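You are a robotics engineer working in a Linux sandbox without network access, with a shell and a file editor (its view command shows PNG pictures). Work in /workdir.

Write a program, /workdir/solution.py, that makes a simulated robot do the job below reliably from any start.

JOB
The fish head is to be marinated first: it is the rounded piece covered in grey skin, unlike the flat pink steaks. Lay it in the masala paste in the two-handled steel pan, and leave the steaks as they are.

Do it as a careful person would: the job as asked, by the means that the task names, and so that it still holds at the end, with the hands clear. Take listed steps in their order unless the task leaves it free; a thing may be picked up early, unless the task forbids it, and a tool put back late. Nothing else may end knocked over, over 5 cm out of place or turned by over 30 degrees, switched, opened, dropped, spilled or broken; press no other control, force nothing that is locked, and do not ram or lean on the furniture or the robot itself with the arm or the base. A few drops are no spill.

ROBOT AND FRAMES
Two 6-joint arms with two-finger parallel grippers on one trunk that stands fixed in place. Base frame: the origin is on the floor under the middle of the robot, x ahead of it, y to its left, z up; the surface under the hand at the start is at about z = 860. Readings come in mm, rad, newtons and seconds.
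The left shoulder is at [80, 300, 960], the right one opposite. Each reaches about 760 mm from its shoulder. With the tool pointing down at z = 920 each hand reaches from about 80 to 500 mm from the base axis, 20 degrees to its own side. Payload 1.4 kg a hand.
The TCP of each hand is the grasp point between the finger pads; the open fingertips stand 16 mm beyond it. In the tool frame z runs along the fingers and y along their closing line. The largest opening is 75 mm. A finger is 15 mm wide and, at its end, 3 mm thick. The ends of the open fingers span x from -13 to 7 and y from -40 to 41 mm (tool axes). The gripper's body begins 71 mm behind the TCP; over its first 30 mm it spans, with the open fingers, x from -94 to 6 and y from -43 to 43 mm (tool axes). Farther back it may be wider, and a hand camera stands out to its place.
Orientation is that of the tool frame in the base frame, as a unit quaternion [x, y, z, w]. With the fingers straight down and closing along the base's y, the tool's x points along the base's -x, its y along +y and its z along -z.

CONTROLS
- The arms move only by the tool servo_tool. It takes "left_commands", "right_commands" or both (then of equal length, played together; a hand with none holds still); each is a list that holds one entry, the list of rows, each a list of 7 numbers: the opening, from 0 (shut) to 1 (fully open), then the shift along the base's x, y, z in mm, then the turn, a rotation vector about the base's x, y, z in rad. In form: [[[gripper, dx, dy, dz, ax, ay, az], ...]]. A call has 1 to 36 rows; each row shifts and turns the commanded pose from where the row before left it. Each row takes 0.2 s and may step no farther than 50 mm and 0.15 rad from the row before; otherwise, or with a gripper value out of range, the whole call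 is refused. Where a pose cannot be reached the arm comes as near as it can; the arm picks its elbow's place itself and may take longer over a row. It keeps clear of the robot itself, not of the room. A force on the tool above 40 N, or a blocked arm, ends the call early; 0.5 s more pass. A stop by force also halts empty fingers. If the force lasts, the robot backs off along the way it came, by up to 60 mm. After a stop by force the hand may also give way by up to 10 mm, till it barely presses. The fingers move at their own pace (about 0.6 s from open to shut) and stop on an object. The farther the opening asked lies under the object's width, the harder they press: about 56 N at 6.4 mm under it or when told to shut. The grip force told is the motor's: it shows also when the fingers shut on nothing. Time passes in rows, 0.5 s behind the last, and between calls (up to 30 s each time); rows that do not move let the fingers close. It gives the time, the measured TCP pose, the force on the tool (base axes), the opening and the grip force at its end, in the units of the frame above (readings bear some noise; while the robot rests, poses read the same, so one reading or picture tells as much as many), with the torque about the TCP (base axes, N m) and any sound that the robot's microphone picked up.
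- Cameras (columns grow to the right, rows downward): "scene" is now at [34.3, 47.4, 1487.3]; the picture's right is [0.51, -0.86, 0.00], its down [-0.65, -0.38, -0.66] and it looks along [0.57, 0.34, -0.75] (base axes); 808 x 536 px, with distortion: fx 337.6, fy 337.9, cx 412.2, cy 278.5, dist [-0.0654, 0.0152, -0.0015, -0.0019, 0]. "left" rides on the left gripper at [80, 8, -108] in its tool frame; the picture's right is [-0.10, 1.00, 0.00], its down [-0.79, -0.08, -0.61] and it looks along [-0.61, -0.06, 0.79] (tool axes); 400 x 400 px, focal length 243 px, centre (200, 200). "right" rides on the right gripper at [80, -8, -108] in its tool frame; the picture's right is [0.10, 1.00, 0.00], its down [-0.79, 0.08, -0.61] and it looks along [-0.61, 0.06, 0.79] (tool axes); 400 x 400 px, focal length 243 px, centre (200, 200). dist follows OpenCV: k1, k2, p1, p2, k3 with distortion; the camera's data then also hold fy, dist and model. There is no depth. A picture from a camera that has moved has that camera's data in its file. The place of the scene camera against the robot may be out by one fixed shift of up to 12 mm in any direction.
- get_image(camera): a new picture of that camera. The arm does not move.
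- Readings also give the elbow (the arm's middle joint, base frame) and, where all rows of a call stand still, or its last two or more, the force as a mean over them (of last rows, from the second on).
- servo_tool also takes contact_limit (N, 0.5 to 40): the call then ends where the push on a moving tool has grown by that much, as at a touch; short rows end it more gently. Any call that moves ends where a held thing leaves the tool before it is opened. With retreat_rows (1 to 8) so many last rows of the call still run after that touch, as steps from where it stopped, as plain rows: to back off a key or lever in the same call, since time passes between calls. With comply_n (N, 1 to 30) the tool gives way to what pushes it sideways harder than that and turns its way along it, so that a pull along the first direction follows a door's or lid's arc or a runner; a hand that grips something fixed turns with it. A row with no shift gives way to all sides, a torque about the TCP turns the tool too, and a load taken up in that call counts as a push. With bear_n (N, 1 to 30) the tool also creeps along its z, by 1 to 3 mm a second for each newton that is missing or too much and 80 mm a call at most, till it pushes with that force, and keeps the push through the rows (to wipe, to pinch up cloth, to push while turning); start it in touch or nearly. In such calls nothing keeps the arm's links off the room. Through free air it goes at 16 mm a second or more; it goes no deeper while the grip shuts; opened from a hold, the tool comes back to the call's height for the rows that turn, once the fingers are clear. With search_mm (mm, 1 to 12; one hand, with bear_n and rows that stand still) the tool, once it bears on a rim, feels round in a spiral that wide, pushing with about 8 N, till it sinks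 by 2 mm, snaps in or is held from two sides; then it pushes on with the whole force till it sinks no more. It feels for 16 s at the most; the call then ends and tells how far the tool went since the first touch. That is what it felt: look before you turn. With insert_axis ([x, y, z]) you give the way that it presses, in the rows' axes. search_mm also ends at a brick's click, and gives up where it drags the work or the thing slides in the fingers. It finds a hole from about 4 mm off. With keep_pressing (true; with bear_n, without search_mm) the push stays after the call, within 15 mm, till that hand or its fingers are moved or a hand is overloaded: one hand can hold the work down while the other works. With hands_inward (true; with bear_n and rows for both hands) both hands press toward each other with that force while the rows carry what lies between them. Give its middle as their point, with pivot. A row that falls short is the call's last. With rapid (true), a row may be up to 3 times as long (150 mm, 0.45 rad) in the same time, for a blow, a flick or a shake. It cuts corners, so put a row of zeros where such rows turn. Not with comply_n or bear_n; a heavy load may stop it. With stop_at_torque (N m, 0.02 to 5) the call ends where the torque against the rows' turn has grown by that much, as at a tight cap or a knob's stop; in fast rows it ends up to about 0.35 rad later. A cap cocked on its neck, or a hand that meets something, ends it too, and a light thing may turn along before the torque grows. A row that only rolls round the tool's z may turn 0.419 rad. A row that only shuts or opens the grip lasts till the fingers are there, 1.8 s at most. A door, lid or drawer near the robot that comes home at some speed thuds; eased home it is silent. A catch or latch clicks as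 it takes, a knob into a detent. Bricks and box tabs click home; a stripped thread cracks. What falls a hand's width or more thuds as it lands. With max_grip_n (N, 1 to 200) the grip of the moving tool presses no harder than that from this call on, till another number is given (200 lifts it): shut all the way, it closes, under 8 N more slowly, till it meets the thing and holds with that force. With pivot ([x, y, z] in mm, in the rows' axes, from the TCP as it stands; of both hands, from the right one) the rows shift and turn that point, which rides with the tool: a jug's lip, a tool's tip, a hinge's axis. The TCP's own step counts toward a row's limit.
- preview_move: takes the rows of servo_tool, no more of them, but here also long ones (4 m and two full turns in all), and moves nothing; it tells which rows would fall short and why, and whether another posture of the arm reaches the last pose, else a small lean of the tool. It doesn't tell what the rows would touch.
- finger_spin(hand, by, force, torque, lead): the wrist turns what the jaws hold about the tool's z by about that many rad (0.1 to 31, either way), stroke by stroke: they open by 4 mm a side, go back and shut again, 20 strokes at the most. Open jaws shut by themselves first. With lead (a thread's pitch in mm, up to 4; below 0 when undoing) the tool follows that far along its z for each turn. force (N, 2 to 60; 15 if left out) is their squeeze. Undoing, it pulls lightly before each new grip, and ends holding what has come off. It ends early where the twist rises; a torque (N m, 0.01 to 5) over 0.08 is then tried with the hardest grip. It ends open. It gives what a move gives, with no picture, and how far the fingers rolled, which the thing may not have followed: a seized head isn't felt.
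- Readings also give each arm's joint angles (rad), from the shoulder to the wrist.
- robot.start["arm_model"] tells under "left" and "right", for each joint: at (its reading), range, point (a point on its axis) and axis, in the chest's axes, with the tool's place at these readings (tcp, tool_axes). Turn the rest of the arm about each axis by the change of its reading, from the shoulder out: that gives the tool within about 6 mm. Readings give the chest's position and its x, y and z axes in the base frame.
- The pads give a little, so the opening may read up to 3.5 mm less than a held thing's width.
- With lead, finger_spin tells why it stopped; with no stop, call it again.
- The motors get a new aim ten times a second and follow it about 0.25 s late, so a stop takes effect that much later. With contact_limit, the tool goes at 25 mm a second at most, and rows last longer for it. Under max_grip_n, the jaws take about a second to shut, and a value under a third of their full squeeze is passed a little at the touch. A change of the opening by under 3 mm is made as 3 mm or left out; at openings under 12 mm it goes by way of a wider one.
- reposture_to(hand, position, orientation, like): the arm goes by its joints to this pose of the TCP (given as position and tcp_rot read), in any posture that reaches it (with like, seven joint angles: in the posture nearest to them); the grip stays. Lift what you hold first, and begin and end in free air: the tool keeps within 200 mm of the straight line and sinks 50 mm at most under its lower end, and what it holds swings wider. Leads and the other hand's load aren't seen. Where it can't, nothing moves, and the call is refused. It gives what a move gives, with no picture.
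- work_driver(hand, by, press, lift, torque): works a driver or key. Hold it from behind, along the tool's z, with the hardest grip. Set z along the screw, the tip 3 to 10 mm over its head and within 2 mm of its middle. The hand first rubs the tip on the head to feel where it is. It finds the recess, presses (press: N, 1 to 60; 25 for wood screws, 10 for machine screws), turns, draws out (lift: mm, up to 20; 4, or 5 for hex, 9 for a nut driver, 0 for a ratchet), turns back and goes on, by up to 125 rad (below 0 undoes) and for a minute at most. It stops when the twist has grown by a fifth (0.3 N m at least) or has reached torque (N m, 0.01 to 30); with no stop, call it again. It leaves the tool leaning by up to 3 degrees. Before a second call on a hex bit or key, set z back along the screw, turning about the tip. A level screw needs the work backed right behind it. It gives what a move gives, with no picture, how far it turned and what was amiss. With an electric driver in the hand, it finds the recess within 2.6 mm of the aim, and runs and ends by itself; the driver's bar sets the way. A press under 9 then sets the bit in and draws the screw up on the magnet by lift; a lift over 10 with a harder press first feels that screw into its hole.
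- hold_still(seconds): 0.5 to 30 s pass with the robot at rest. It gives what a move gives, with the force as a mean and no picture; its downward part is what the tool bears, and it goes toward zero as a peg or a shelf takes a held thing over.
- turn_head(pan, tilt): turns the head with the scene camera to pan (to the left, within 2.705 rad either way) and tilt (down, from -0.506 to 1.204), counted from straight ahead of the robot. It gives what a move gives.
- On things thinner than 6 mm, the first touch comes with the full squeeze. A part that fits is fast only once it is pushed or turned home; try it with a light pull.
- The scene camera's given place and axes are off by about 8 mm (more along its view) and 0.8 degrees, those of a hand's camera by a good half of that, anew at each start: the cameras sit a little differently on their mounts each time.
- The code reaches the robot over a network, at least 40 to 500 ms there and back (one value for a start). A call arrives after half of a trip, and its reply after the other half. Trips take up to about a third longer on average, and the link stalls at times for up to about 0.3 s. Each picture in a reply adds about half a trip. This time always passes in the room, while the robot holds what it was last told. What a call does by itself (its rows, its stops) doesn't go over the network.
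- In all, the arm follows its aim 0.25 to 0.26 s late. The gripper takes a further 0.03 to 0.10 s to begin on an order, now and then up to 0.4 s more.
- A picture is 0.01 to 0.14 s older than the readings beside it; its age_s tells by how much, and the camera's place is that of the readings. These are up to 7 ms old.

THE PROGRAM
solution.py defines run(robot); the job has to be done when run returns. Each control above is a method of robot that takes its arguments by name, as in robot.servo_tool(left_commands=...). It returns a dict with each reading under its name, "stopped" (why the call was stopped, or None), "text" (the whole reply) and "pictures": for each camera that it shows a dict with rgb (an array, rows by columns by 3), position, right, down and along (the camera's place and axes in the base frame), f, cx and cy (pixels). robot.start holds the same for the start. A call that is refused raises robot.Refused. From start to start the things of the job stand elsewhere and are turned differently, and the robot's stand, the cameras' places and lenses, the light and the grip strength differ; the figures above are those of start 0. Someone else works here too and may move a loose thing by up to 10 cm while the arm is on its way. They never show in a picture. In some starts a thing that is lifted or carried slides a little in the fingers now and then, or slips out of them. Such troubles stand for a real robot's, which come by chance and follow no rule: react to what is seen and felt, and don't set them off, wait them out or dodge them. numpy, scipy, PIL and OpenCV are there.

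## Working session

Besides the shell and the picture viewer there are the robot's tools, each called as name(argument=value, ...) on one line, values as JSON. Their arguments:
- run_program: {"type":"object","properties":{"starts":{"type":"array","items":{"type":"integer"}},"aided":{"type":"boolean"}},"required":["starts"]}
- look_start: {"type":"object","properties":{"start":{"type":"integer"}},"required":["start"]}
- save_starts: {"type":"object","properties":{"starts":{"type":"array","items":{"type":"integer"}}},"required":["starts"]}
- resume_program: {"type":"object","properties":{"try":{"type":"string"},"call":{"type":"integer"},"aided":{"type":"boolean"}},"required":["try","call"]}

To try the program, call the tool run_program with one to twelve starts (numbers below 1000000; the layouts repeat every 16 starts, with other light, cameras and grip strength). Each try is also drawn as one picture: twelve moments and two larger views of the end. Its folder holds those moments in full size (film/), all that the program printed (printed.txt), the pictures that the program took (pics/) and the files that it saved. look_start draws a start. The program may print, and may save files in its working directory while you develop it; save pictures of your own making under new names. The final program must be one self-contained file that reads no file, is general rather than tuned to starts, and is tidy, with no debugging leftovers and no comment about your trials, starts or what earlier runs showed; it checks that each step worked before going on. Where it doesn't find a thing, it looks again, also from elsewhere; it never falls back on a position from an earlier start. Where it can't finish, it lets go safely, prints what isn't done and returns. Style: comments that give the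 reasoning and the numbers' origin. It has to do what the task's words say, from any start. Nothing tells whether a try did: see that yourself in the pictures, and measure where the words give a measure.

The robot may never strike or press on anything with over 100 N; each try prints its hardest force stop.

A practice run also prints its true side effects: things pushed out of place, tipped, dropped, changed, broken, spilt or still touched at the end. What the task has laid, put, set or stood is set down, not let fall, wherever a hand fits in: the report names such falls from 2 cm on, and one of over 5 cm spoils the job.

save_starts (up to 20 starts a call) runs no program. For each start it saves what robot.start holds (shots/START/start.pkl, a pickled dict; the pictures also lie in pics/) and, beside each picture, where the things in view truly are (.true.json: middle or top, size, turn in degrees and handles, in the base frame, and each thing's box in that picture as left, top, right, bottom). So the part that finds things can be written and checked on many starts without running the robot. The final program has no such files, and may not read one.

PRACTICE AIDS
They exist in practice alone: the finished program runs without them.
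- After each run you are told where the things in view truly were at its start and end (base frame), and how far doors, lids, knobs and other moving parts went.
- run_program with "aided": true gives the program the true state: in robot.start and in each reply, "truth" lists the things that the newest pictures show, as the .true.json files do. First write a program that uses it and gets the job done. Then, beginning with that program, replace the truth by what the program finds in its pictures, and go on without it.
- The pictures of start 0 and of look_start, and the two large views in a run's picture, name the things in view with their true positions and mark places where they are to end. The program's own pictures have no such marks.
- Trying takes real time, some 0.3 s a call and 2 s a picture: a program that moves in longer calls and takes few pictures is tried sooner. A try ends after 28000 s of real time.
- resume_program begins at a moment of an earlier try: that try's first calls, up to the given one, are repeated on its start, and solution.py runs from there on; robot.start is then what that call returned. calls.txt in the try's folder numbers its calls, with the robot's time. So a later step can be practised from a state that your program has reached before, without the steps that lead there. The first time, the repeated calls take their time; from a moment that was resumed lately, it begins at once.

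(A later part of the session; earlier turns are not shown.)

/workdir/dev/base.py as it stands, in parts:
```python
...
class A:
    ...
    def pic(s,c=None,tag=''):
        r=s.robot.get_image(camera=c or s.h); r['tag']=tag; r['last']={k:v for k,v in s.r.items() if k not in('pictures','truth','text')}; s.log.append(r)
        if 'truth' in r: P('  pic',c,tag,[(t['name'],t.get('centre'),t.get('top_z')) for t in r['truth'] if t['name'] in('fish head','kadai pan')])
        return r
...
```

View /workdir/view/m.png

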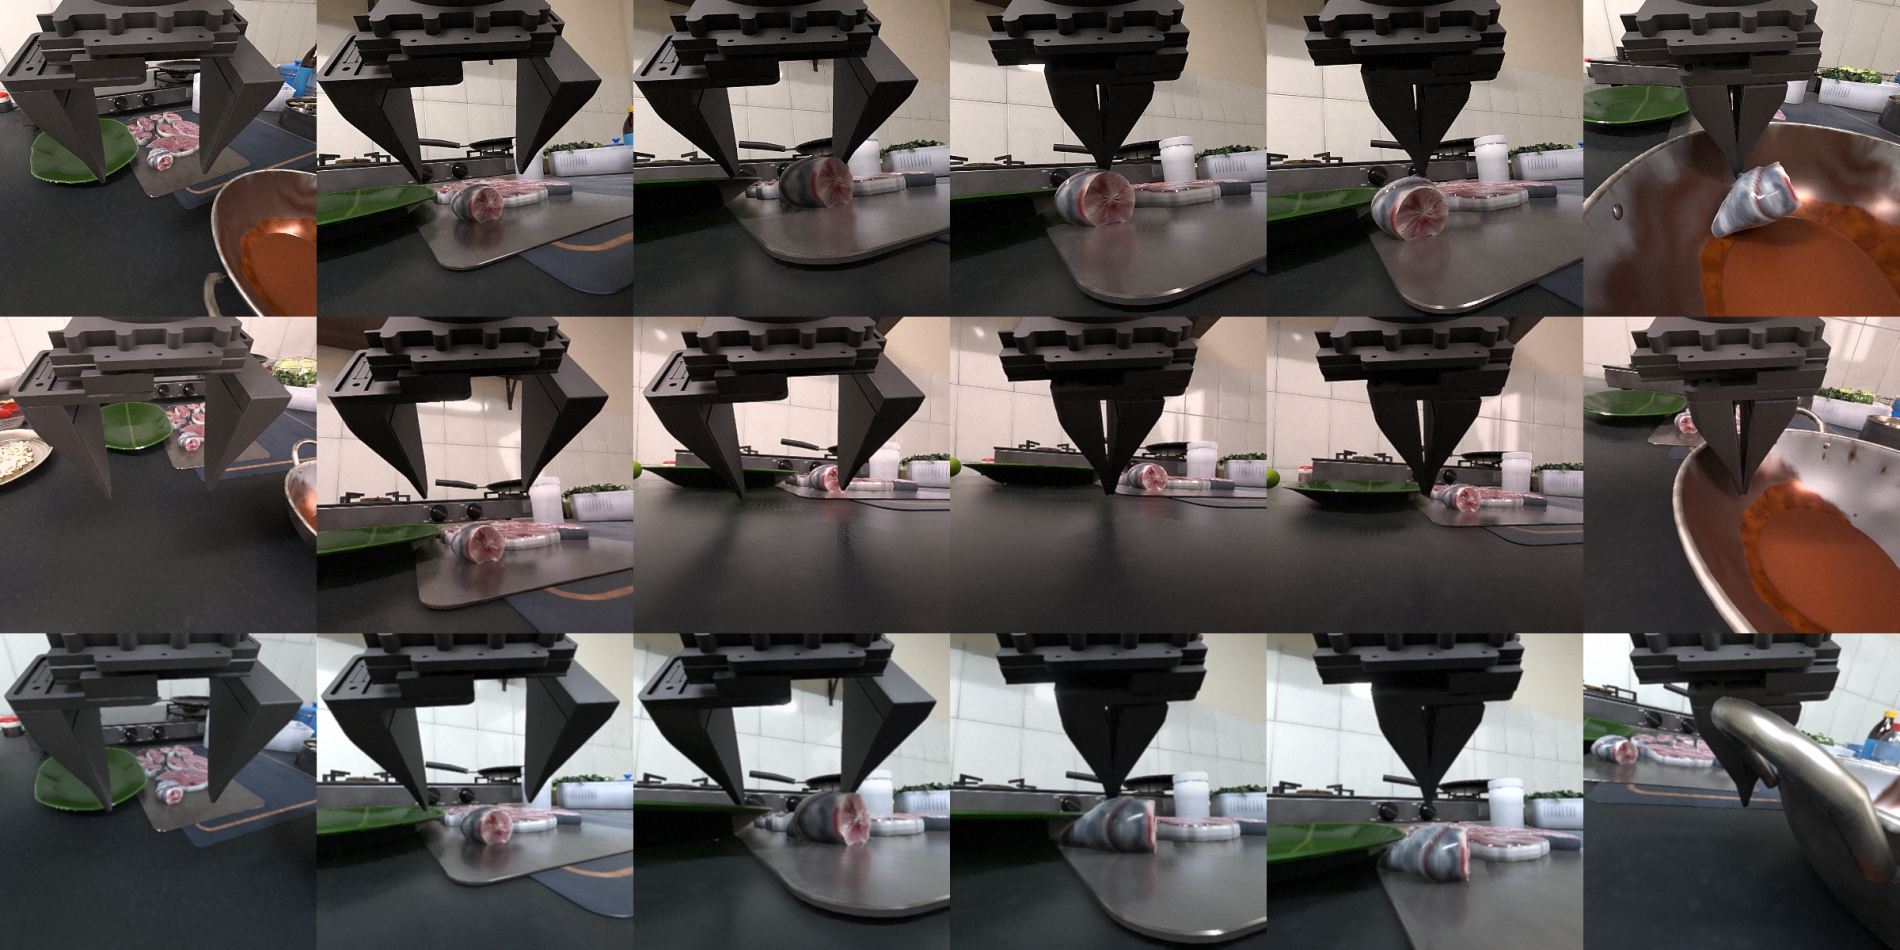

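```bash
cd /workdir; for s in 0 4; do echo == $s; sed "s/'fish head'/H/; s/'kadai pan'/K/; s/\.0\b//g" runs/004_start$s/log.txt | awk '/v2/{p=1} /v4/{p=0} p' | grep -v pic| cut -c1-150; done; python3 - <<'E'
import pickle
for s in (0,4):
  L=pickle.load(open(f'/workdir/runs/004_start{s}/log.pkl','rb'))
  for r in L[1:]:
    t=r['text']
    x=[l for l in t.split('\n') if not l.startswith(('t:','left_','right_','chest','head pan','left joints','taken'))]
    if x: print(s,r.get('t'),x,[k for k in r if not k.startswith(('left_','right_','chest'))][:12] if s==4 and r.get('t',99)<13 else '')
E
```

```text
== 0
cmd [651.  76. 927.] at [634.5  98.6 920.9] [-0.7  1.9  1.6] camz 916  F [-10.1, 4.4, -0.4] gap 75 0.1 elb 1.365 9.8
cmd [664.  58. 932.] at [648.7  79.2 929.2] [-1.3  1.6  1.7] camz 921  F [-8.5, 3.4, -1.1] gap 75 0.1 elb 1.251 10.7
cmd [666.  56. 930.] at [650.9  78.4 926.4] [-1.4  1.7  1.9] camz 918  F [-6.5, 2.9, -2.7] gap 75 0 elb 1.234 11.6
cmd [666.  54. 931.] at [651.6  76.6 927.2] [-1.7  1.8  1.9] camz 919  F [-10.1, 4.6, -1.1] gap 75 0 elb 1.223 12.4
cmd [707.  55. 922.] at [691.2  73.3 921. ] [-1.   1.3  1.2] camz 915  F [-12.4, 4.8, -1.5] gap 75 0.1 elb 0.836 13.7
cmd [720.  40. 923.] at [705.2  63.2 918.6] [-1.3  1.8  1.9] camz 912  F [-15.4, 6.6, -1.7] gap 75 0.1 elb 0.604 14.6
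cmd [721.  34. 926.] at [706.3  55.5 923.7] [-1.5  1.5  1.8] camz 915  F [-8.4, 2.6, -1] gap 75 0 elb 0.557 15.4
cmd [722.  33. 924.] at [708.5  55.6 921.9] [-1.5  1.3  1.7] camz 913  F [7.4, -2.3, 1.7] gap 75 0.1 elb 0.518 16.3
== 4
cmd [699. 121. 927.] at [610.7 198.1 911.1] [-2.9 11.2  5.2] camz 917  F [-6.2, 1.9, 0.9] gap 74.9 0.1 elb 1.574 8.2
cmd [770.  60. 940.] at [682.  134.3 927.9] [-3.5 10.9  5.3] camz 914  F [-12, 3, -0.9] gap 74.9 0 elb 1.206 9.4
cmd [784.  49. 939.] at [696.7 124.6 927. ] [-3.5 10.8  5.3] camz 910  F [-14.1, 4.1, 0.1] gap 74.9 0 elb 1.11 10.1
cmd [786.  46. 939.] at [700.4 121.7 929.3] [-3.9 10.5  5.3] camz 911  F [-7, 3.2, -0.9] gap 74.9 0 elb 1.082 10.9
cmd [747. 108. 922.] at [660.8 182.4 900.8] [-2.8 11.5  5.3] camz 908  F [-5.4, 0.4, -1.3] gap 74.9 0.2 elb 1.239 12.1
cmd [817.  48. 939.] at [728.5 122.3 929.3] [-3.6 10.6  5.1] camz 914  F [2.8, 0.1, 0.2] gap 74.9 0.1 elb 0.71 13.5
cmd [832.  36. 933.] at [742.6 111.5 913.4] [-3.1 11.7  5.1] camz 899  F [-3.5, -0.1, 0.7] gap 74.9 0.1 elb 0.332 14.3
cmd [836.  33. 940.] at [747.3 108.7 928.9] [-3.7 10.4  5.1] camz 909  F [-2.9, 1.4, 0] gap 74.9 0 elb 0.305 15.1
0 3.2 ['left hand out of reach, approached as far as the arm can: row 4 (row 4: joint 4 at its end (1 is at the shoulder); short by 7.0 mm and 0.0 rad)'] 
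0 5.1 ['left hand out of reach, approached as far as the arm can: row 6 (row 6: joint 4 at its end (1 is at the shoulder); short by 26.0 mm and 0.052 rad)'] 
0 20.2 ["stopped in row 8 (left hand): the force on the tool changed by as much as was asked; the commanded pose now lies on the row's line, as far along as the tool got"] 
0 34.3 ["left hand out of reach, approached as far as the arm can: row 7 (row 7: the arm can't take that pose from this posture; short by 24.0 mm and 0.105 rad)"] 
0 37.8 ["stopped in row 3 (left hand): the force on the tool changed by as much as was asked; the commanded pose now lies on the row's line, as far along as the tool got"] 
4 3.0 ['left hand out of reach, approached as far as the arm can: row 4 (row 4: joint 4 at its end (1 is at the shoulder); short by 8.0 mm and 0.0 rad)'] ['stopped', 'text', 't', 'left hand out of reach, approached as far as the arm can', "left joints allow a turn about the tool's z of", 'head pan, tilt', 'truth', 'pictures']
4 4.3 ['left hand out of reach, approached as far as the arm can: row 4 (row 4: joint 4 at its end (1 is at the shoulder); short by 39.0 mm and 0.07 rad)'] ['stopped', 'text', 't', 'left hand out of reach, approached as far as the arm can', "left joints allow a turn about the tool's z of", 'head pan, tilt', 'truth', 'pictures']
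4 19.5 ["stopped in row 3 (left hand): the force on the tool changed by as much as was asked; the commanded pose now lies on the row's line, as far along as the tool got"] 
4 32.5 ["left hand out of reach, approached as far as the arm can: row 9 (row 9: the arm can't take that pose from this posture; short by 24.0 mm and 0.07 rad)"] 
4 35.3 ["stopped in row 2 (left hand): the force on the tool changed by as much as was asked; the commanded pose now lies on the row's line, as far along as the tool got"] 
4 39.4 ['left hand out of reach, approached as far as the arm can: row 7 (row 7: joint 4 at its end (1 is at the shoulder); short by 10.0 mm and 0.0 rad)'] 
```

```bash
cd /workdir; cat > dev/base.py <<'E'
import numpy as np, pickle
from scipy.spatial.transform import Rotation as Rot
_f=open('log.txt','w')
def P(*a): print(*a,file=_f,flush=True)
def rv(v): return Rot.from_rotvec(v).as_matrix()
def lg(R): return Rot.from_matrix(R).as_rotvec()
DOWN=np.array([[-1.,0,0],[0,1,0],[0,0,-1]]); Z=np.array([0,0,1.])
def ori(az,tilt,roll=0): return rv([0,0,az])@rv([0,-np.radians(tilt),0])@DOWN@rv([0,0,np.radians(roll)])
def pose(r,h): return np.array(r[h+'_position']),Rot.from_quat(r[h+'_tcp_rot']).as_matrix()
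J=[0,1,3,4,5,6]
class Kin:
    def __init__(s,start,h):
        m=start['arm_model'][h]; c=np.array(start['chest position'])
        s.ax=np.array(m['axis'])[J]; s.ax/=np.linalg.norm(s.ax,axis=1)[:,None]; s.pt=np.array(m['point'])[J]+c; s.at=np.array(m['at'])[J]
        s.lo,s.hi=np.array(m['range'])[J].T+np.array([[.04],[-.04]]); s.lo[2]=.3
        s.tcp=np.array(m['tcp'])+c; s.R0=Rot.from_matrix(np.array(m['tool_axes']).T).as_matrix()
    def fk(s,q):
        R=np.eye(3);t=np.zeros(3);pts=[];axs=[]
        for a,p,Ri in zip(s.ax,s.pt,rv(s.ax*(q-s.at)[:,None])):
            pts.append(R@p+t);axs.append(R@a);t=t+R@(p-Ri@p);R=R@Ri
        return R@s.tcp+t,R@s.R0,np.array(pts),np.array(axs)
    def ik(s,p,R,q,w=60.):
        q=np.clip(q,s.lo,s.hi)
        for i in range(40):
            fp,fR,pts,axs=s.fk(q); e=np.r_[p-fp,w*lg(R@fR.T)]
            Jm=np.vstack([np.cross(axs,fp-pts).T,w*axs.T]); free=np.ones(6,bool)
            for k in range(3):
                d=np.zeros(6); Jf=Jm[:,free]; d[free]=np.linalg.solve(Jf.T@Jf+25*np.eye(free.sum()),Jf.T@e)
                b=((q<=s.lo)&(d<0))|((q>=s.hi)&(d>0))
                if not b.any(): break
                free&=~b
            d*=min(1,.3/max(abs(d).max(),1e-9)); q=np.clip(q+d,s.lo,s.hi)
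            if abs(d).max()<2e-4: break
        return q
class A:
    def __init__(s,robot,h):
        s.robot=robot;s.h=h;s.r=robot.start;s.cp,s.cR=pose(s.r,h);s.log=[robot.start];s.g=1;s.k=Kin(robot.start,h)
    def q(s): return np.array(s.r[s.h+'_joint angles'])[J]
    def go(s,p,R=None,g=None,step=35,still=0,**k):
        h=s.h
        if R is None: R=s.cR
        if g is not None: s.g=g
        d=np.array(p)-s.cp; w=lg(R@s.cR.T)
        n=int(max(1,np.ceil(np.linalg.norm(d)/step),np.ceil(np.linalg.norm(w)/.11)))
        q=s.q(); rw=[]; lp,lR=s.cp,s.cR
        for i in range(1,n+1):
            q=s.k.ik(s.cp+d*i/n,rv(w*i/n)@s.cR,q); fp,fR=s.k.fk(q)[:2]
            dp,dw=fp-lp,lg(fR@lR.T); m=int(max(1,np.ceil(np.linalg.norm(dp)/49),np.ceil(np.linalg.norm(dw)/.148)))
            rw+=[[s.g,*map(float,dp/m),*map(float,dw/m)]]*m; lp,lR=fp,fR
        rw+=[[s.g,0,0,0,0,0,0]]*still
        r=s.r=s.robot.servo_tool(**{h+'_commands':[rw]},**k)
        s.cp,s.cR=lp,lR
        mp,mR=pose(r,h); oor=[l for l in r['text'].split('\n') if 'out of reach' in l]
        P('cmd',s.cp.round(0),'at',mp,np.degrees(lg(mR@lR.T)).round(1),'camz',(mp+mR@[80,0,-108]).round(0)[2],(r['stopped'] or '')[:18],oor or '','F',r[h+'_ft_force'],'gap',r[h+'_finger_gap'],r[h+'_grip_force'],'elb',r[h+'_joint angles'][3],'fk',np.linalg.norm(s.k.fk(s.q())[0]-mp).round(1))
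        if r['stopped'] or oor: s.cp,s.cR=mp,mR
        s.log.append(r)
        return r
    def settle(s,p,R,n=3,tol=1.5,**k):
        s.go(p,R,**k)
        for i in range(n):
            mp,mR=pose(s.r,s.h)
            if np.linalg.norm(mp-p)<tol: break
            s.go(s.cp+(p-mp)*.8,rv(.8*lg(R@mR.T))@s.cR)
    def pic(s,c=None,tag=''):
        r=s.robot.get_image(camera=c or s.h); r['tag']=tag; r['last']={k:v for k,v in s.r.items() if k not in('pictures','truth','text')}; s.log.append(r)
        if 'truth' in r: P('  pic',c,tag,[(t['name'][0],t.get('centre'),t.get('top_z')) for t in r['truth'] if t['name'] in('fish head','kadai pan')])
        return r
    def save(s): pickle.dump(s.log,open('log.pkl','wb'))
def thing(r,n):
    for t in r['truth']:
        if t['name']==n: return t
E
cat dev/base.py > solution.py; cat >> solution.py <<'E'
def run(robot):
    H=np.array(thing(robot.start,'fish head')['centre']); K=np.array(thing(robot.start,'kadai')['top'])
    h='left' if H[1]>0 else 'right'; sy=300 if h=='left' else -300
    a=A(robot,h)
    robot.turn_head(pan=float(np.arctan2(H[1]+K[1],H[0]+K[0])),tilt=0.9)
    a.pic('scene','first')
    a.go(a.cp+[0,0,100])
    az=np.arctan2(H[1]-sy,H[0]-60); e=np.array([np.cos(az),np.sin(az),0]); n=np.cross(Z,e)
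    a.go(H-170*e+Z*170,ori(az,35)); a.pic(tag='a')
    a.go(H-100*e+Z*110,ori(az,45)); a.pic(tag='b')
    a.go(H-50*e+Z*90,ori(az,50,60)); a.pic(tag='c')
    a.go(H-10*e+Z*60,ori(az,55,112)); a.pic(tag='d')
    a.go(H+30*e+Z*70,ori(az,65,112)); a.pic(tag='e')
    a.go(H-50*e+Z*110,ori(az,50,0)); a.pic(tag='f')
    a.go(H-50*e+Z*90,ori(az,50,-60)); a.pic(tag='g')
    a.go(H-10*e+Z*60,ori(az,55,-112)); a.pic(tag='h')
    a.go(H+30*e+Z*70,ori(az,65,-112)); a.pic(tag='i')
    a.go(H-80*e+Z*110,ori(az,50,0)); 
    a.go(H-60*e+Z*50,ori(az,55,0)); a.pic(tag='j')
    a.settle(H+Z*45,ori(az,57,0)); a.pic(tag='k')
    a.go(a.cp-Z*20,step=10)
    a.go(a.cp-Z*32,step=4,contact_limit=8); a.pic(tag='l')
    a.go(a.cp+Z*6)
    a.go(a.cp,g=0,still=6,max_grip_n=20); a.pic(tag='m')
    a.go(a.cp+Z*30-e*10,step=10); a.pic(tag='n')
    a.go(a.cp+Z*70-e*60,step=25); a.pic(tag='o'); r=a.pic('scene','high')
    a.save()
E
```

```text
(no output)
```

run_program(starts=[0], aided=true)

```text
start 0: the program ran to its end; ended at 49 s after 40 calls; force stops 0; side effects: fish head is still touched; picture: runs/005_start0/film.png
truly, at the start (base frame, mm): fish head middle [707.0, 55.0, 877.0]; kadai top [440.0, 8.0, 864.0], turned -176.0 degrees; cumin cup middle [613.0, -399.0, 885.0], turned -90.0 degrees; mustard cup middle [652.0, -351.0, 885.0], turned -90.0 degrees; garam masala cup middle [635.0, -458.0, 885.0], turned -90.0 degrees; kadai pan middle [440.0, 8.0, 907.0], turned -176.0 degrees; round spice box middle [674.0, -409.0, 890.0], turned -90.0 degrees; coriander cup middle [713.0, -361.0, 885.0], turned -90.0 degrees; top counter unit drawer middle [521.0, 585.0, 736.0], slid to 0.0 (shut 0.0, open 475.0); turmeric cup middle [735.0, -419.0, 885.0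], turned -90.0 degrees; spice spoon middle [737.0, -431.0, 907.0], turned -110.0 degrees; semolina plate middle [715.0, 480.0, 873.0], turned -90.0 degrees; bag of flour middle [511.0, 134.0, 568.0], turned -90.0 degrees; blue work mat middle [784.0, -133.0, 861.0], turned -90.0 degrees; second counter unit drawer middle [521.0, 585.0, 591.0], slid to 0.0 (shut 0.0, open 475.0); green leaf platter middle [822.0, 186.0, 874.0], turned -90.0 degrees
truly, at the end (base frame, mm): fish head middle [658.0, 71.0, 956.0]; kadai top [440.0, 8.0, 864.0], turned -176.0 degrees; large fish steak middle [760.0, -15.0, 871.0]; small fish steak middle [806.0, 55.0, 873.0]; steel chopping board middle [787.0, 0.0, 862.0], turned -90.0 degrees; kadai pan middle [440.0, 8.0, 907.0], turned -176.0 degrees; medium fish steak middle [823.0, -22.0, 871.0]; green leaf platter middle [823.0, 188.0, 873.0], turned -88.0 degrees; large fish steak middle [790.0, -80.0, 872.0]; small fish steak middle [863.0, 59.0, 871.0]; mustard cup middle [652.0, -351.0, 885.0], turned -90.0 degrees; medium fish steak middle [875.0, 22.0, 873.0]; blue work mat middle [784.0, -133.0, 861.0], turned -90.0 degrees; garam masala cup middle [635.0, -458.0, 885.0], turned -90.0 degrees; round spice box middle [674.0, -409.0, 890.0], turned -90.0 degrees; small fish steak middle [901.0, -24.0, 873.0]
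truly, parts that move: top counter unit drawer slides from 0 (shut) to 475 (open) mm: 0 at the start, 0 to 0 on the way, 0 at the end; second counter unit drawer slides from 0 (shut) to 475 (open) mm: 0 at the start, 0 to 0 on the way, 0 at the end; left stove knob turns from 0 (shut) to 170 (open) degrees: 0 at the start, 0 to 0 on the way, 0 at the end
```

```bash
cd /workdir; sed "s/\.0\b//g" runs/005_start0/log.txt | tail -22 | cut -c1-170; grep -c reach runs/005_start0/log.txt; cat > dev/crop.py <<'E'
import sys,pickle,numpy as np,cv2
L=pickle.load(open(sys.argv[1]+'/log.pkl','rb')); o=[]
for r in L:
    if r.get('tag') and r['tag'] in sys.argv[2]:
        p=list(r['pictures'].values())[0]; H=np.array([t for t in r['truth'] if t['name']=='fish head'][0]['centre'])
        d=H-p['position']; z=d@p['along']; u=p['cx']+p['f']*(d@p['right'])/z; v=p['cy']+p['f']*(d@p['down'])/z
        s=z/p['f']*3.0
        # rotate so that world z is up
        ang=np.degrees(np.arctan2(p['right'][2],-p['down'][2]))
        M=cv2.getRotationMatrix2D((u,v),ang,s); M[:,2]+=[190-u,190-v]
        im=cv2.warpAffine(p['rgb'][...,::-1].copy(),M,(380,380),flags=cv2.INTER_CUBIC)
        cv2.drawMarker(im,(190,190),(0,255,0),0,10); cv2.putText(im,r['tag'],(5,20),0,.7,(0,255,255),2); o.append(im)
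while len(o)%5:o.append(o[0]*0)
cv2.imwrite('view/m.png',np.vstack([np.hstack(o[i:i+5]) for i in range(0,len(o),5)]))
E
python3 dev/crop.py runs/005_start0 abcdefghijklmno
```

```text
  pic None h [('f', [708, 46, 877], 895), ('k', [440, 8, 907], None)]
cmd [735.  44. 947.] at [734.4  48.5 955.7] [ 0.4 -0.5  0.5] camz 1027   F [-14.6, 4.6, 0.3] gap 75 0.1 elb 0.963 fk 0.3
  pic None i [('f', [731, 46, 877], 895)]
cmd [632.  83. 987.] at [634.9  85.1 980.7] [-0.   0.4  0.2] camz 990   F [13, -3.4, 3.2] gap 75 0 elb 0.92 fk 0.7
cmd [651.  76. 927.] at [653.8  77.8 940.1] [-0.5 -1.1  0.1] camz 934   F [6.9, -2.1, 2.1] gap 75 0 elb 1.15 fk 1.1
  pic None j [('f', [724, 48, 877], 895), ('k', [440, 8, 907], None)]
cmd [707.  55. 922.] at [712.1  56.1 936.4] [-0.5 -1.7  0.2] camz 924   F [-12, 5.3, -1.6] gap 75 0 elb 0.475 fk 0.4
cmd [703.  54. 910.] at [707.5  56.4 912.7] [-0.3 -1.1  0.2] camz 905   F [13.4, -5, 0.4] gap 75 0.1 elb 0.552 fk 0.3
cmd [703.  53. 918.] at [706.1  55.3 926.5] [-0.2 -1.1  0.3] camz 918   F [-6.7, 3.9, -0.2] gap 75 0.1 elb 0.517 fk 0.9
cmd [703.  53. 914.] at [704.7  54.7 920.5] [ 0.  -0.5  0.1] camz 914   F [-9.9, 4.6, -0.1] gap 75 0.1 elb 0.525 fk 0.9
  pic None k [('f', [724, 48, 877], 895), ('k', [440, 8, 907], None)]
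cmd [703.  53. 894.] at [705.7  53.2 890.5] [ 0.  -0.   0.1] camz 885   F [14, -6.1, 0.9] gap 75 0.2 elb 0.62 fk 0.6
cmd [703.  53. 862.] at [707.7  51.8 891.4] [-0.4 -1.   0. ] camz 883 stopped in row 4 (  F [-3.2, 1.7, -0.1] gap 75 0.1 elb 0.637 fk 0.2
  pic None l [('f', [724, 48, 877], 895), ('k', [440, 8, 907], None)]
cmd [708.  52. 897.] at [707.3  52.5 895.9] [ 0.2  0.2 -0. ] camz 888   F [-12.9, 5.4, -0.7] gap 75 0 elb 0.621 fk 0.3
cmd [708.  52. 897.] at [707.7  51.6 899.3] [0.2 0.  0.2] camz 891   F [-12.3, 5, -0.7] gap 23.8 14.7 elb 0.602 fk 0.5
  pic None m [('f', [726, 48, 880], 902), ('k', [440, 8, 907], None)]
cmd [698.  55. 927.] at [694.9  56.7 906.8] [1.1 2.3 0.1] camz 904   F [8.9, -1.9, -0.6] gap 21 15.8 elb 0.66 fk 0.5
  pic None n [('f', [713, 52, 884], 907), ('k', [440, 8, 907], None)]
cmd [642.  77. 997.] at [641.3  80.1 978.9] [1.  2.4 0.3] camz 977   F [12.9, -4.7, 2.5] gap 20 15.8 elb 1.061 fk 0.6
  pic None o [('f', [659, 72, 956], 980), ('k', [440, 8, 907], None)]
  pic scene high [('f', [658, 71, 956], 980), ('k', [440, 8, 907], None)]
0
```

View /workdir/view/m.png

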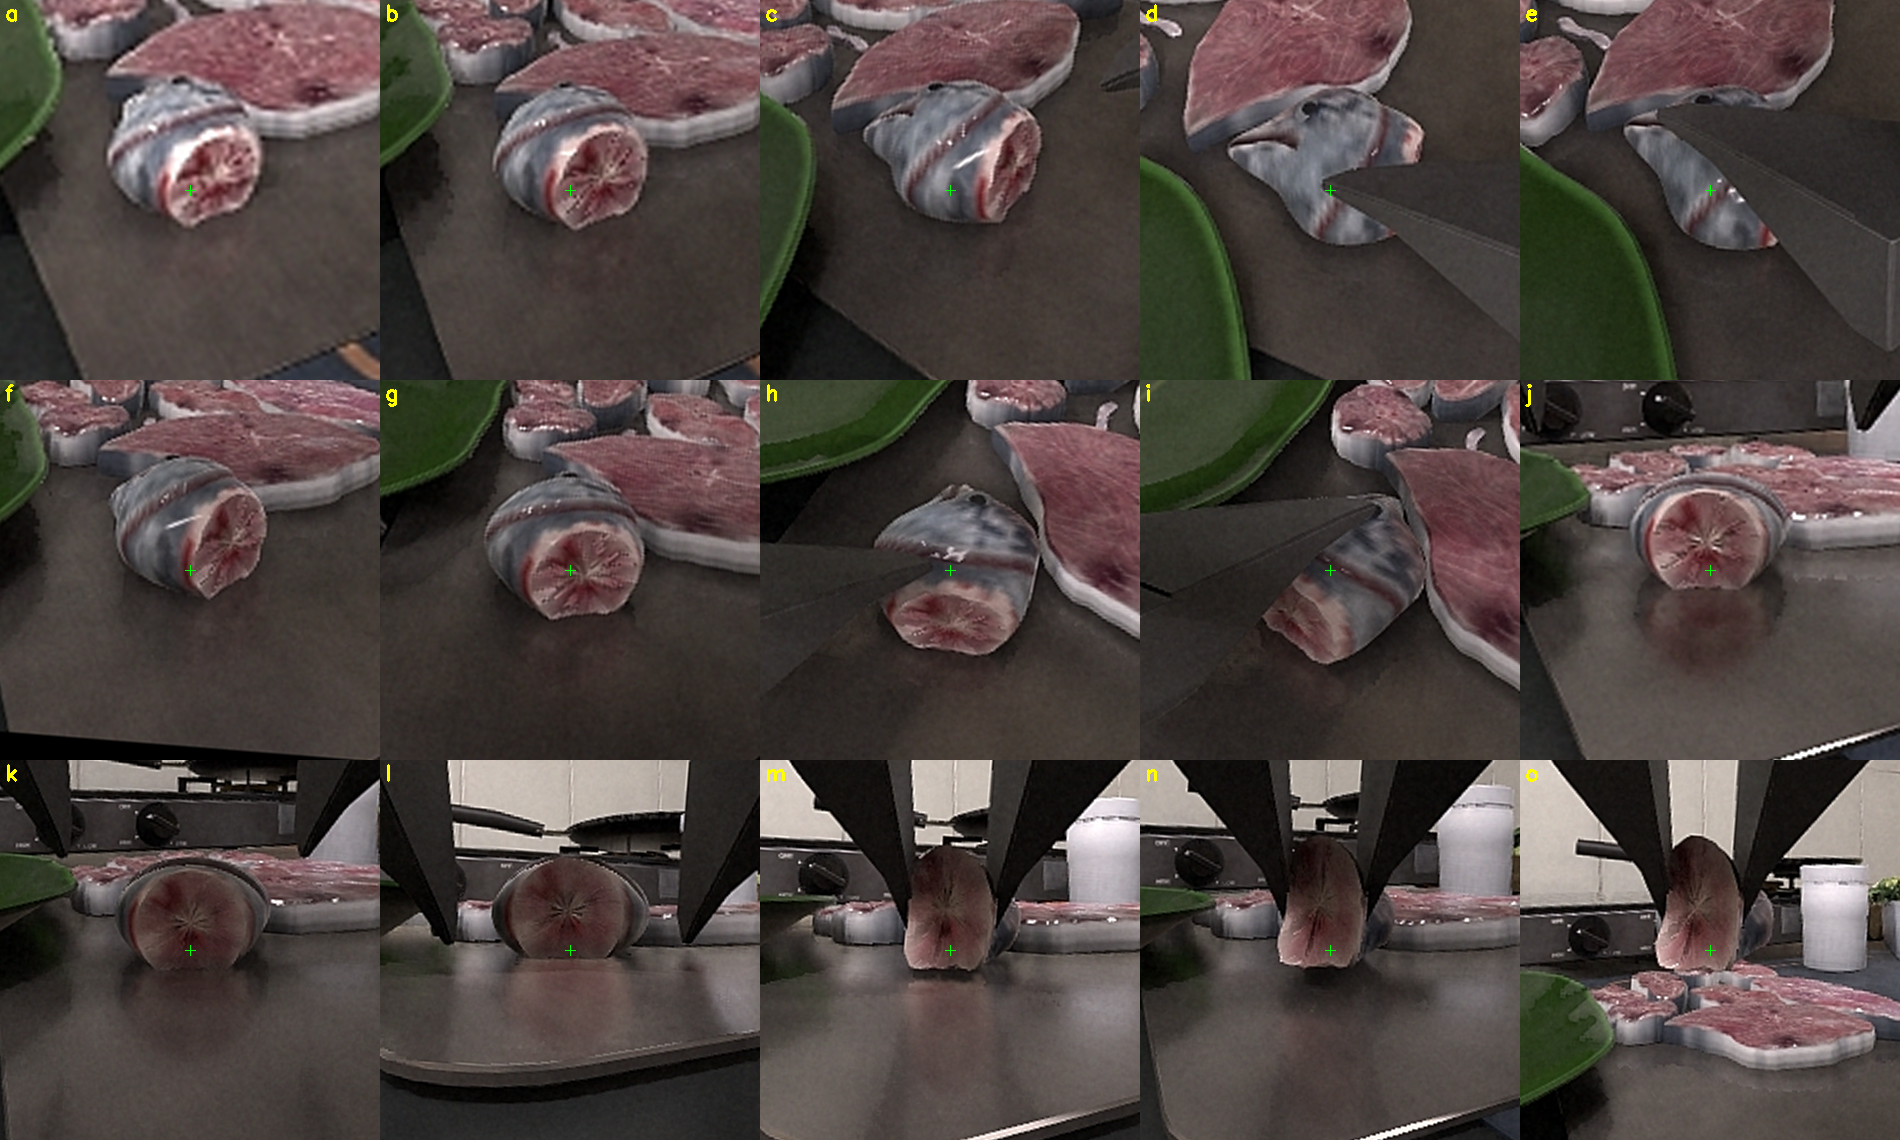

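```bash
cd /workdir; cat dev/base.py > solution.py; cat >> solution.py <<'E'
def run(robot):
    H=np.array(thing(robot.start,'fish head')['centre']); K=np.array(thing(robot.start,'kadai')['top'])
    h='left' if H[1]>0 else 'right'; sy=300 if h=='left' else -300; sg=np.sign(sy)
    a=A(robot,h)
    robot.turn_head(pan=float(np.arctan2(H[1]+K[1],H[0]+K[0])),tilt=0.9)
    a.pic('scene','first')
    a.go(a.cp+[0,0,100])
    def aim():
        az=np.arctan2(H[1]-sy,H[0]-60); return az,np.array([np.cos(az),np.sin(az),0])
    az,e=aim()
    a.go(H-170*e+Z*160,ori(az,40)); r=a.pic(tag='a')
    H=np.array(thing(r,'fish head')['centre']); az,e=aim()
    a.go(H-100*e+Z*110,ori(az,50)); a.pic(tag='b')
    a.go(H-50*e+Z*65,ori(az,55)); r=a.pic(tag='c')
    H=np.array(thing(r,'fish head')['centre']); az,e=aim()
    rad=np.hypot(H[0]-60,H[1]-sy)-20; tilt=55 if rad<685 else 60; back=5 if rad<685 else 14
    a.go(H-back*e+Z*35,ori(az,tilt),step=15); a.pic(tag='d')
    a.go(a.cp-Z*40,step=4,contact_limit=8); a.pic(tag='e')
    a.go(a.cp+Z*3)
    a.go(a.cp,g=0,still=6,max_grip_n=6); a.pic(tag='f')
    a.go(a.cp+Z*40-e*15,step=10); a.pic(tag='g')
    a.go(a.cp+Z*90-e*60,step=25); a.pic(tag='h')
    rng=np.random.default_rng(1)
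    for i in range(24):
        for k in range(200):
            az=rng.uniform(-.5,.3)*sg; tilt=rng.uniform(5,70); rr=rng.uniform(380,700); z=rng.uniform(960,1060)
            p=np.array([60+rr*np.cos(az),sy+rr*np.sin(az),z]); R=ori(az+rng.normal()*.25,tilt,rng.uniform(-70,70))
            q=a.k.ik(p,R,a.q()); fp,fR=a.k.fk(q)[:2]
            if np.linalg.norm(fp-p)<1 and np.linalg.norm(lg(fR@R.T))<.02 and min(z,(p+R@[80,0,-108])[2])>1010: break
        a.go(p,R); a.pic(tag='cal')
    a.save()
E
```

```text
(no output)
```

run_program(starts=[0,1,4,21], aided=true)

```text
start 0: the program ran to its end; ended at 99 s after 68 calls; force stops 0; side effects: none; picture: runs/006_start0/film.png
truly, at the start (base frame, mm): fish head middle [707.0, 55.0, 877.0]; kadai top [440.0, 8.0, 864.0], turned -176.0 degrees; cumin cup middle [613.0, -399.0, 885.0], turned -90.0 degrees; mustard cup middle [652.0, -351.0, 885.0], turned -90.0 degrees; garam masala cup middle [635.0, -458.0, 885.0], turned -90.0 degrees; kadai pan middle [440.0, 8.0, 907.0], turned -176.0 degrees; round spice box middle [674.0, -409.0, 890.0], turned -90.0 degrees; coriander cup middle [713.0, -361.0, 885.0], turned -90.0 degrees; top counter unit drawer middle [521.0, 585.0, 736.0], slid to 0.0 (shut 0.0, open 475.0); turmeric cup middle [735.0, -419.0, 885.0], turned -90.0 degrees; spice spoon middle [737.0, -431.0, 907.0], turned -110.0 degrees; semolina plate middle [715.0, 480.0, 873.0], turned -90.0 degrees; bag of flour middle [511.0, 134.0, 568.0], turned -90.0 degrees; blue work mat middle [784.0, -133.0, 861.0], turned -90.0 degrees; second counter unit drawer middle [521.0, 585.0, 591.0], slid to 0.0 (shut 0.0, open 475.0); green leaf platter middle [822.0, 186.0, 874.0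], turned -90.0 degrees
truly, at the end (base frame, mm): fish head middle [707.0, 59.0, 877.0]; kadai top [440.0, 8.0, 864.0], turned -176.0 degrees; semolina plate middle [715.0, 480.0, 873.0], turned -90.0 degrees; mustard cup middle [652.0, -351.0, 885.0], turned -90.0 degrees; garam masala cup middle [635.0, -458.0, 885.0], turned -90.0 degrees; round spice box middle [674.0, -409.0, 890.0], turned -90.0 degrees; kadai pan middle [440.0, 8.0, 907.0], turned -176.0 degrees; coriander cup middle [713.0, -361.0, 885.0], turned -90.0 degrees; top counter unit drawer middle [521.0, 585.0, 736.0], slid to 0.0 (shut 0.0, open 475.0); teaspoon middle [690.0, 685.0, 867.0], turned -5.0 degrees; lime middle [900.0, 410.0, 883.0], turned -90.0 degrees; spice spoon middle [737.0, -431.0, 907.0], turned -110.0 degrees; green leaf platter middle [822.0, 187.0, 873.0], turned -89.0 degrees; spice box lid middle [626.0, -651.0, 874.0], turned -90.0 degrees; blue work mat middle [784.0, -133.0, 861.0], turned -90.0 degrees; lime middle [975.0, 420.0, 883.0], turned -30.0 degrees
truly, parts that move: top counter unit drawer slides from 0 (shut) to 475 (open) mm: 0 at the start, 0 to 0 on the way, 0 at the end; second counter unit drawer slides from 0 (shut) to 475 (open) mm: 0 at the start, 0 to 0 on the way, 0 at the end; left stove knob turns from 0 (shut) to 170 (open) degrees: 0 at the start, 0 to 0 on the way, 0 at the end; kitchen scale tare button slides from 0 (shut) to 2 (open) mm: -0 at the start, -0 to -0 on the way, -0 at the end

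start 1: the program ran to its end; ended at 90 s after 68 calls; force stops 0; side effects: none; picture: runs/006_start1/film.png
truly, at the start (base frame, mm): fish head middle [707.0, -145.0, 877.0]; kadai top [384.0, -183.0, 864.0], turned 3.0 degrees; kadai pan middle [384.0, -183.0, 907.0], turned 3.0 degrees; top counter unit drawer middle [521.0, 385.0, 736.0], slid to 0.0 (shut 0.0, open 475.0); large fish steak middle [748.0, -203.0, 871.0]; blue work mat middle [784.0, -333.0, 861.0], turned -90.0 degrees; large fish steak middle [789.0, -275.0, 872.0]; steel chopping board middle [787.0, -200.0, 862.0], turned -90.0 degrees; semolina plate middle [715.0, 280.0, 873.0], turned -90.0 degrees; second counter unit drawer middle [521.0, 385.0, 591.0], slid to 0.0 (shut 0.0, open 475.0); medium fish steak middle [822.0, -220.0, 871.0]; scrap of fish skin middle [812.0, -186.0, 865.0]; small fish steak middle [806.0, -145.0, 873.0]; round spice box middle [674.0, -609.0, 890.0], turned -90.0 degrees; teaspoon middle [690.0, 485.0, 867.0], turned -5.0 degrees; turmeric cup middle [735.0, -619.0, 885.0], turned -90.0 degrees
truly, at the end (base frame, mm): fish head middle [704.0, -145.0, 877.0]; kadai top [384.0, -183.0, 864.0], turned 3.0 degrees; top counter unit drawer middle [521.0, 385.0, 736.0], slid to 0.0 (shut 0.0, open 475.0); mustard cup middle [652.0, -551.0, 885.0], turned -90.0 degrees; cumin cup middle [613.0, -599.0, 885.0], turned -90.0 degrees; coriander cup middle [713.0, -561.0, 885.0], turned -90.0 degrees; chilli cup middle [674.0, -609.0, 885.0], turned -90.0 degrees; blue work mat middle [784.0, -333.0, 861.0], turned -90.0 degrees; round spice box middle [674.0, -609.0, 890.0], turned -90.0 degrees; large fish steak middle [789.0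, -275.0, 872.0]; large fish steak middle [748.0, -203.0, 871.0]; garam masala cup middle [635.0, -658.0, 885.0], turned -90.0 degrees; kadai pan middle [384.0, -183.0, 907.0], turned 3.0 degrees; semolina plate middle [715.0, 280.0, 873.0], turned -90.0 degrees; black pepper cup middle [696.0, -667.0, 884.0], turned -90.0 degrees; second counter unit drawer middle [521.0, 385.0, 591.0], slid to 0.0 (shut 0.0, open 475.0)
truly, parts that move: top counter unit drawer slides from 0 (shut) to 475 (open) mm: 0 at the start, 0 to 0 on the way, 0 at the end; second counter unit drawer slides from 0 (shut) to 475 (open) mm: 0 at the start, 0 to 0 on the way, 0 at the end; left stove knob turns from 0 (shut) to 170 (open) degrees: 0 at the start, 0 to 0 on the way, 0 at the end; right stove knob turns from 0 (shut) to 170 (open) degrees: 0 at the start, 0 to 0 on the way, 0 at the end

start 4: the program ran to its end; ended at 91 s after 68 calls; force stops 0; side effects: none; picture: runs/006_start4/film.png
truly, at the start (base frame, mm): fish head middle [757.0, 105.0, 877.0]; kadai top [460.0, -27.0, 864.0], turned -93.0 degrees; cumin cup middle [663.0, -349.0, 885.0], turned -90.0 degrees; kadai pan middle [460.0, -27.0, 907.0], turned -93.0 degrees; mustard cup middle [702.0, -301.0, 885.0], turned -90.0 degrees; chilli cup middle [724.0, -359.0, 885.0], turned -90.0 degrees; round spice box middle [724.0, -359.0, 890.0], turned -90.0 degrees; coriander cup middle [763.0, -311.0, 885.0], turned -90.0 degrees; black pepper cup middle [746.0, -417.0, 884.0], turned -90.0 degrees; bag of flour middle [561.0, 184.0, 568.0], turned -90.0 degrees; turmeric cup middle [785.0, -369.0, 885.0], turned -90.0 degrees; spice spoon middle [787.0, -381.0, 907.0], turned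 -110.0 degrees; top counter unit drawer middle [571.0, 635.0, 736.0], slid to 0.0 (shut 0.0, open 475.0); spice box lid middle [676.0, -601.0, 874.0], turned -90.0 degrees; semolina plate middle [765.0, 530.0, 873.0], turned -90.0 degrees
truly, at the end (base frame, mm): fish head middle [756.0, 105.0, 877.0]; kadai top [460.0, -27.0, 864.0], turned -93.0 degrees; cumin cup middle [663.0, -349.0, 885.0], turned -90.0 degrees; kadai pan middle [460.0, -27.0, 907.0], turned -93.0 degrees; semolina plate middle [765.0, 530.0, 873.0], turned -90.0 degrees; mustard cup middle [702.0, -301.0, 885.0], turned -90.0 degrees; chilli cup middle [724.0, -359.0, 885.0], turned -90.0 degrees; round spice box middle [724.0, -359.0, 890.0], turned -90.0 degrees; coriander cup middle [763.0, -311.0, 885.0], turned -90.0 degrees; black pepper cup middle [746.0, -417.0, 884.0], turned -90.0 degrees; top counter unit drawer middle [571.0, 635.0, 736.0], slid to 0.0 (shut 0.0, open 475.0); green leaf platter middle [872.0, 236.0, 874.0], turned -90.0 degrees; turmeric cup middle [785.0, -369.0, 885.0], turned -90.0 degrees; spice spoon middle [787.0, -381.0, 907.0], turned -110.0 degrees; spice box lid middle [676.0, -601.0, 874.0], turned -90.0 degrees; lime middle [950.0, 460.0, 883.0], turned -90.0 degrees
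truly, parts that move: top counter unit drawer slides from 0 (shut) to 475 (open) mm: 0 at the start, 0 to 0 on the way, 0 at the end; left stove knob turns from 0 (shut) to 170 (open) degrees: 0 at the start, 0 to 0 on the way, 0 at the end

start 21: the program ran to its end; ended at 90 s after 68 calls; force stops 0; side effects: fish head is still touched; picture: runs/006_start21/film.png
truly, at the start (base frame, mm): fish head middle [707.0, 155.0, 877.0]; kadai top [401.0, -103.0, 864.0], turned 164.0 degrees; mustard cup middle [654.0, -251.0, 885.0], turned -89.0 degrees; chilli cup middle [677.0, -309.0, 885.0], turned -89.0 degrees; round spice box middle [677.0, -309.0, 890.0], turned -89.0 degrees; coriander cup middle [715.0, -260.0, 885.0], turned -89.0 degrees; turmeric cup middle [738.0, -318.0, 885.0], turned -89.0 degrees; spice spoon middle [740.0, -330.0, 907.0], turned -109.0 degrees; kadai pan middle [401.0, -103.0, 907.0], turned 164.0 degrees; spice box lid middle [626.0, -551.0, 874.0], turned -90.0 degrees; tomato middle [843.0, -321.0, 890.0]; clear bottle middle [804.0, -484.0, 941.0], turned -90.0 degrees; bag of flour middle [511.0, 234.0, 568.0], turned -90.0 degrees; red bottle cap middle [804.0, -484.0, 1017.0], turned -90.0 degrees; blue work mat middle [784.0, -33.0, 861.0], turned -90.0 degrees; coriander bunch middle [896.0, -248.0, 897.0]
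truly, at the end (base frame, mm): fish head middle [578.0, 405.0, 1023.0]; kadai top [401.0, -103.0, 864.0], turned 164.0 degrees; cumin cup middle [615.0, -300.0, 885.0], turned -89.0 degrees; mustard cup middle [654.0, -251.0, 885.0], turned -89.0 degrees; chilli cup middle [677.0, -309.0, 885.0], turned -89.0 degrees; round spice box middle [677.0, -309.0, 890.0], turned -89.0 degrees; black pepper cup middle [700.0, -367.0, 884.0], turned -89.0 degrees; coriander cup middle [715.0, -260.0, 885.0], turned -89.0 degrees; turmeric cup middle [738.0, -318.0, 885.0], turned -89.0 degrees; spice spoon middle [740.0, -330.0, 907.0], turned -109.0 degrees; kadai pan middle [401.0, -103.0, 907.0], turned 164.0 degrees; spice box lid middle [626.0, -551.0, 874.0], turned -90.0 degrees; semolina plate middle [715.0, 580.0, 873.0], turned -90.0 degrees; green leaf platter middle [822.0, 286.0, 874.0], turned -90.0 degrees; tomato middle [843.0, -321.0, 890.0]; clear bottle middle [804.0, -484.0, 941.0], turned -90.0 degrees
```

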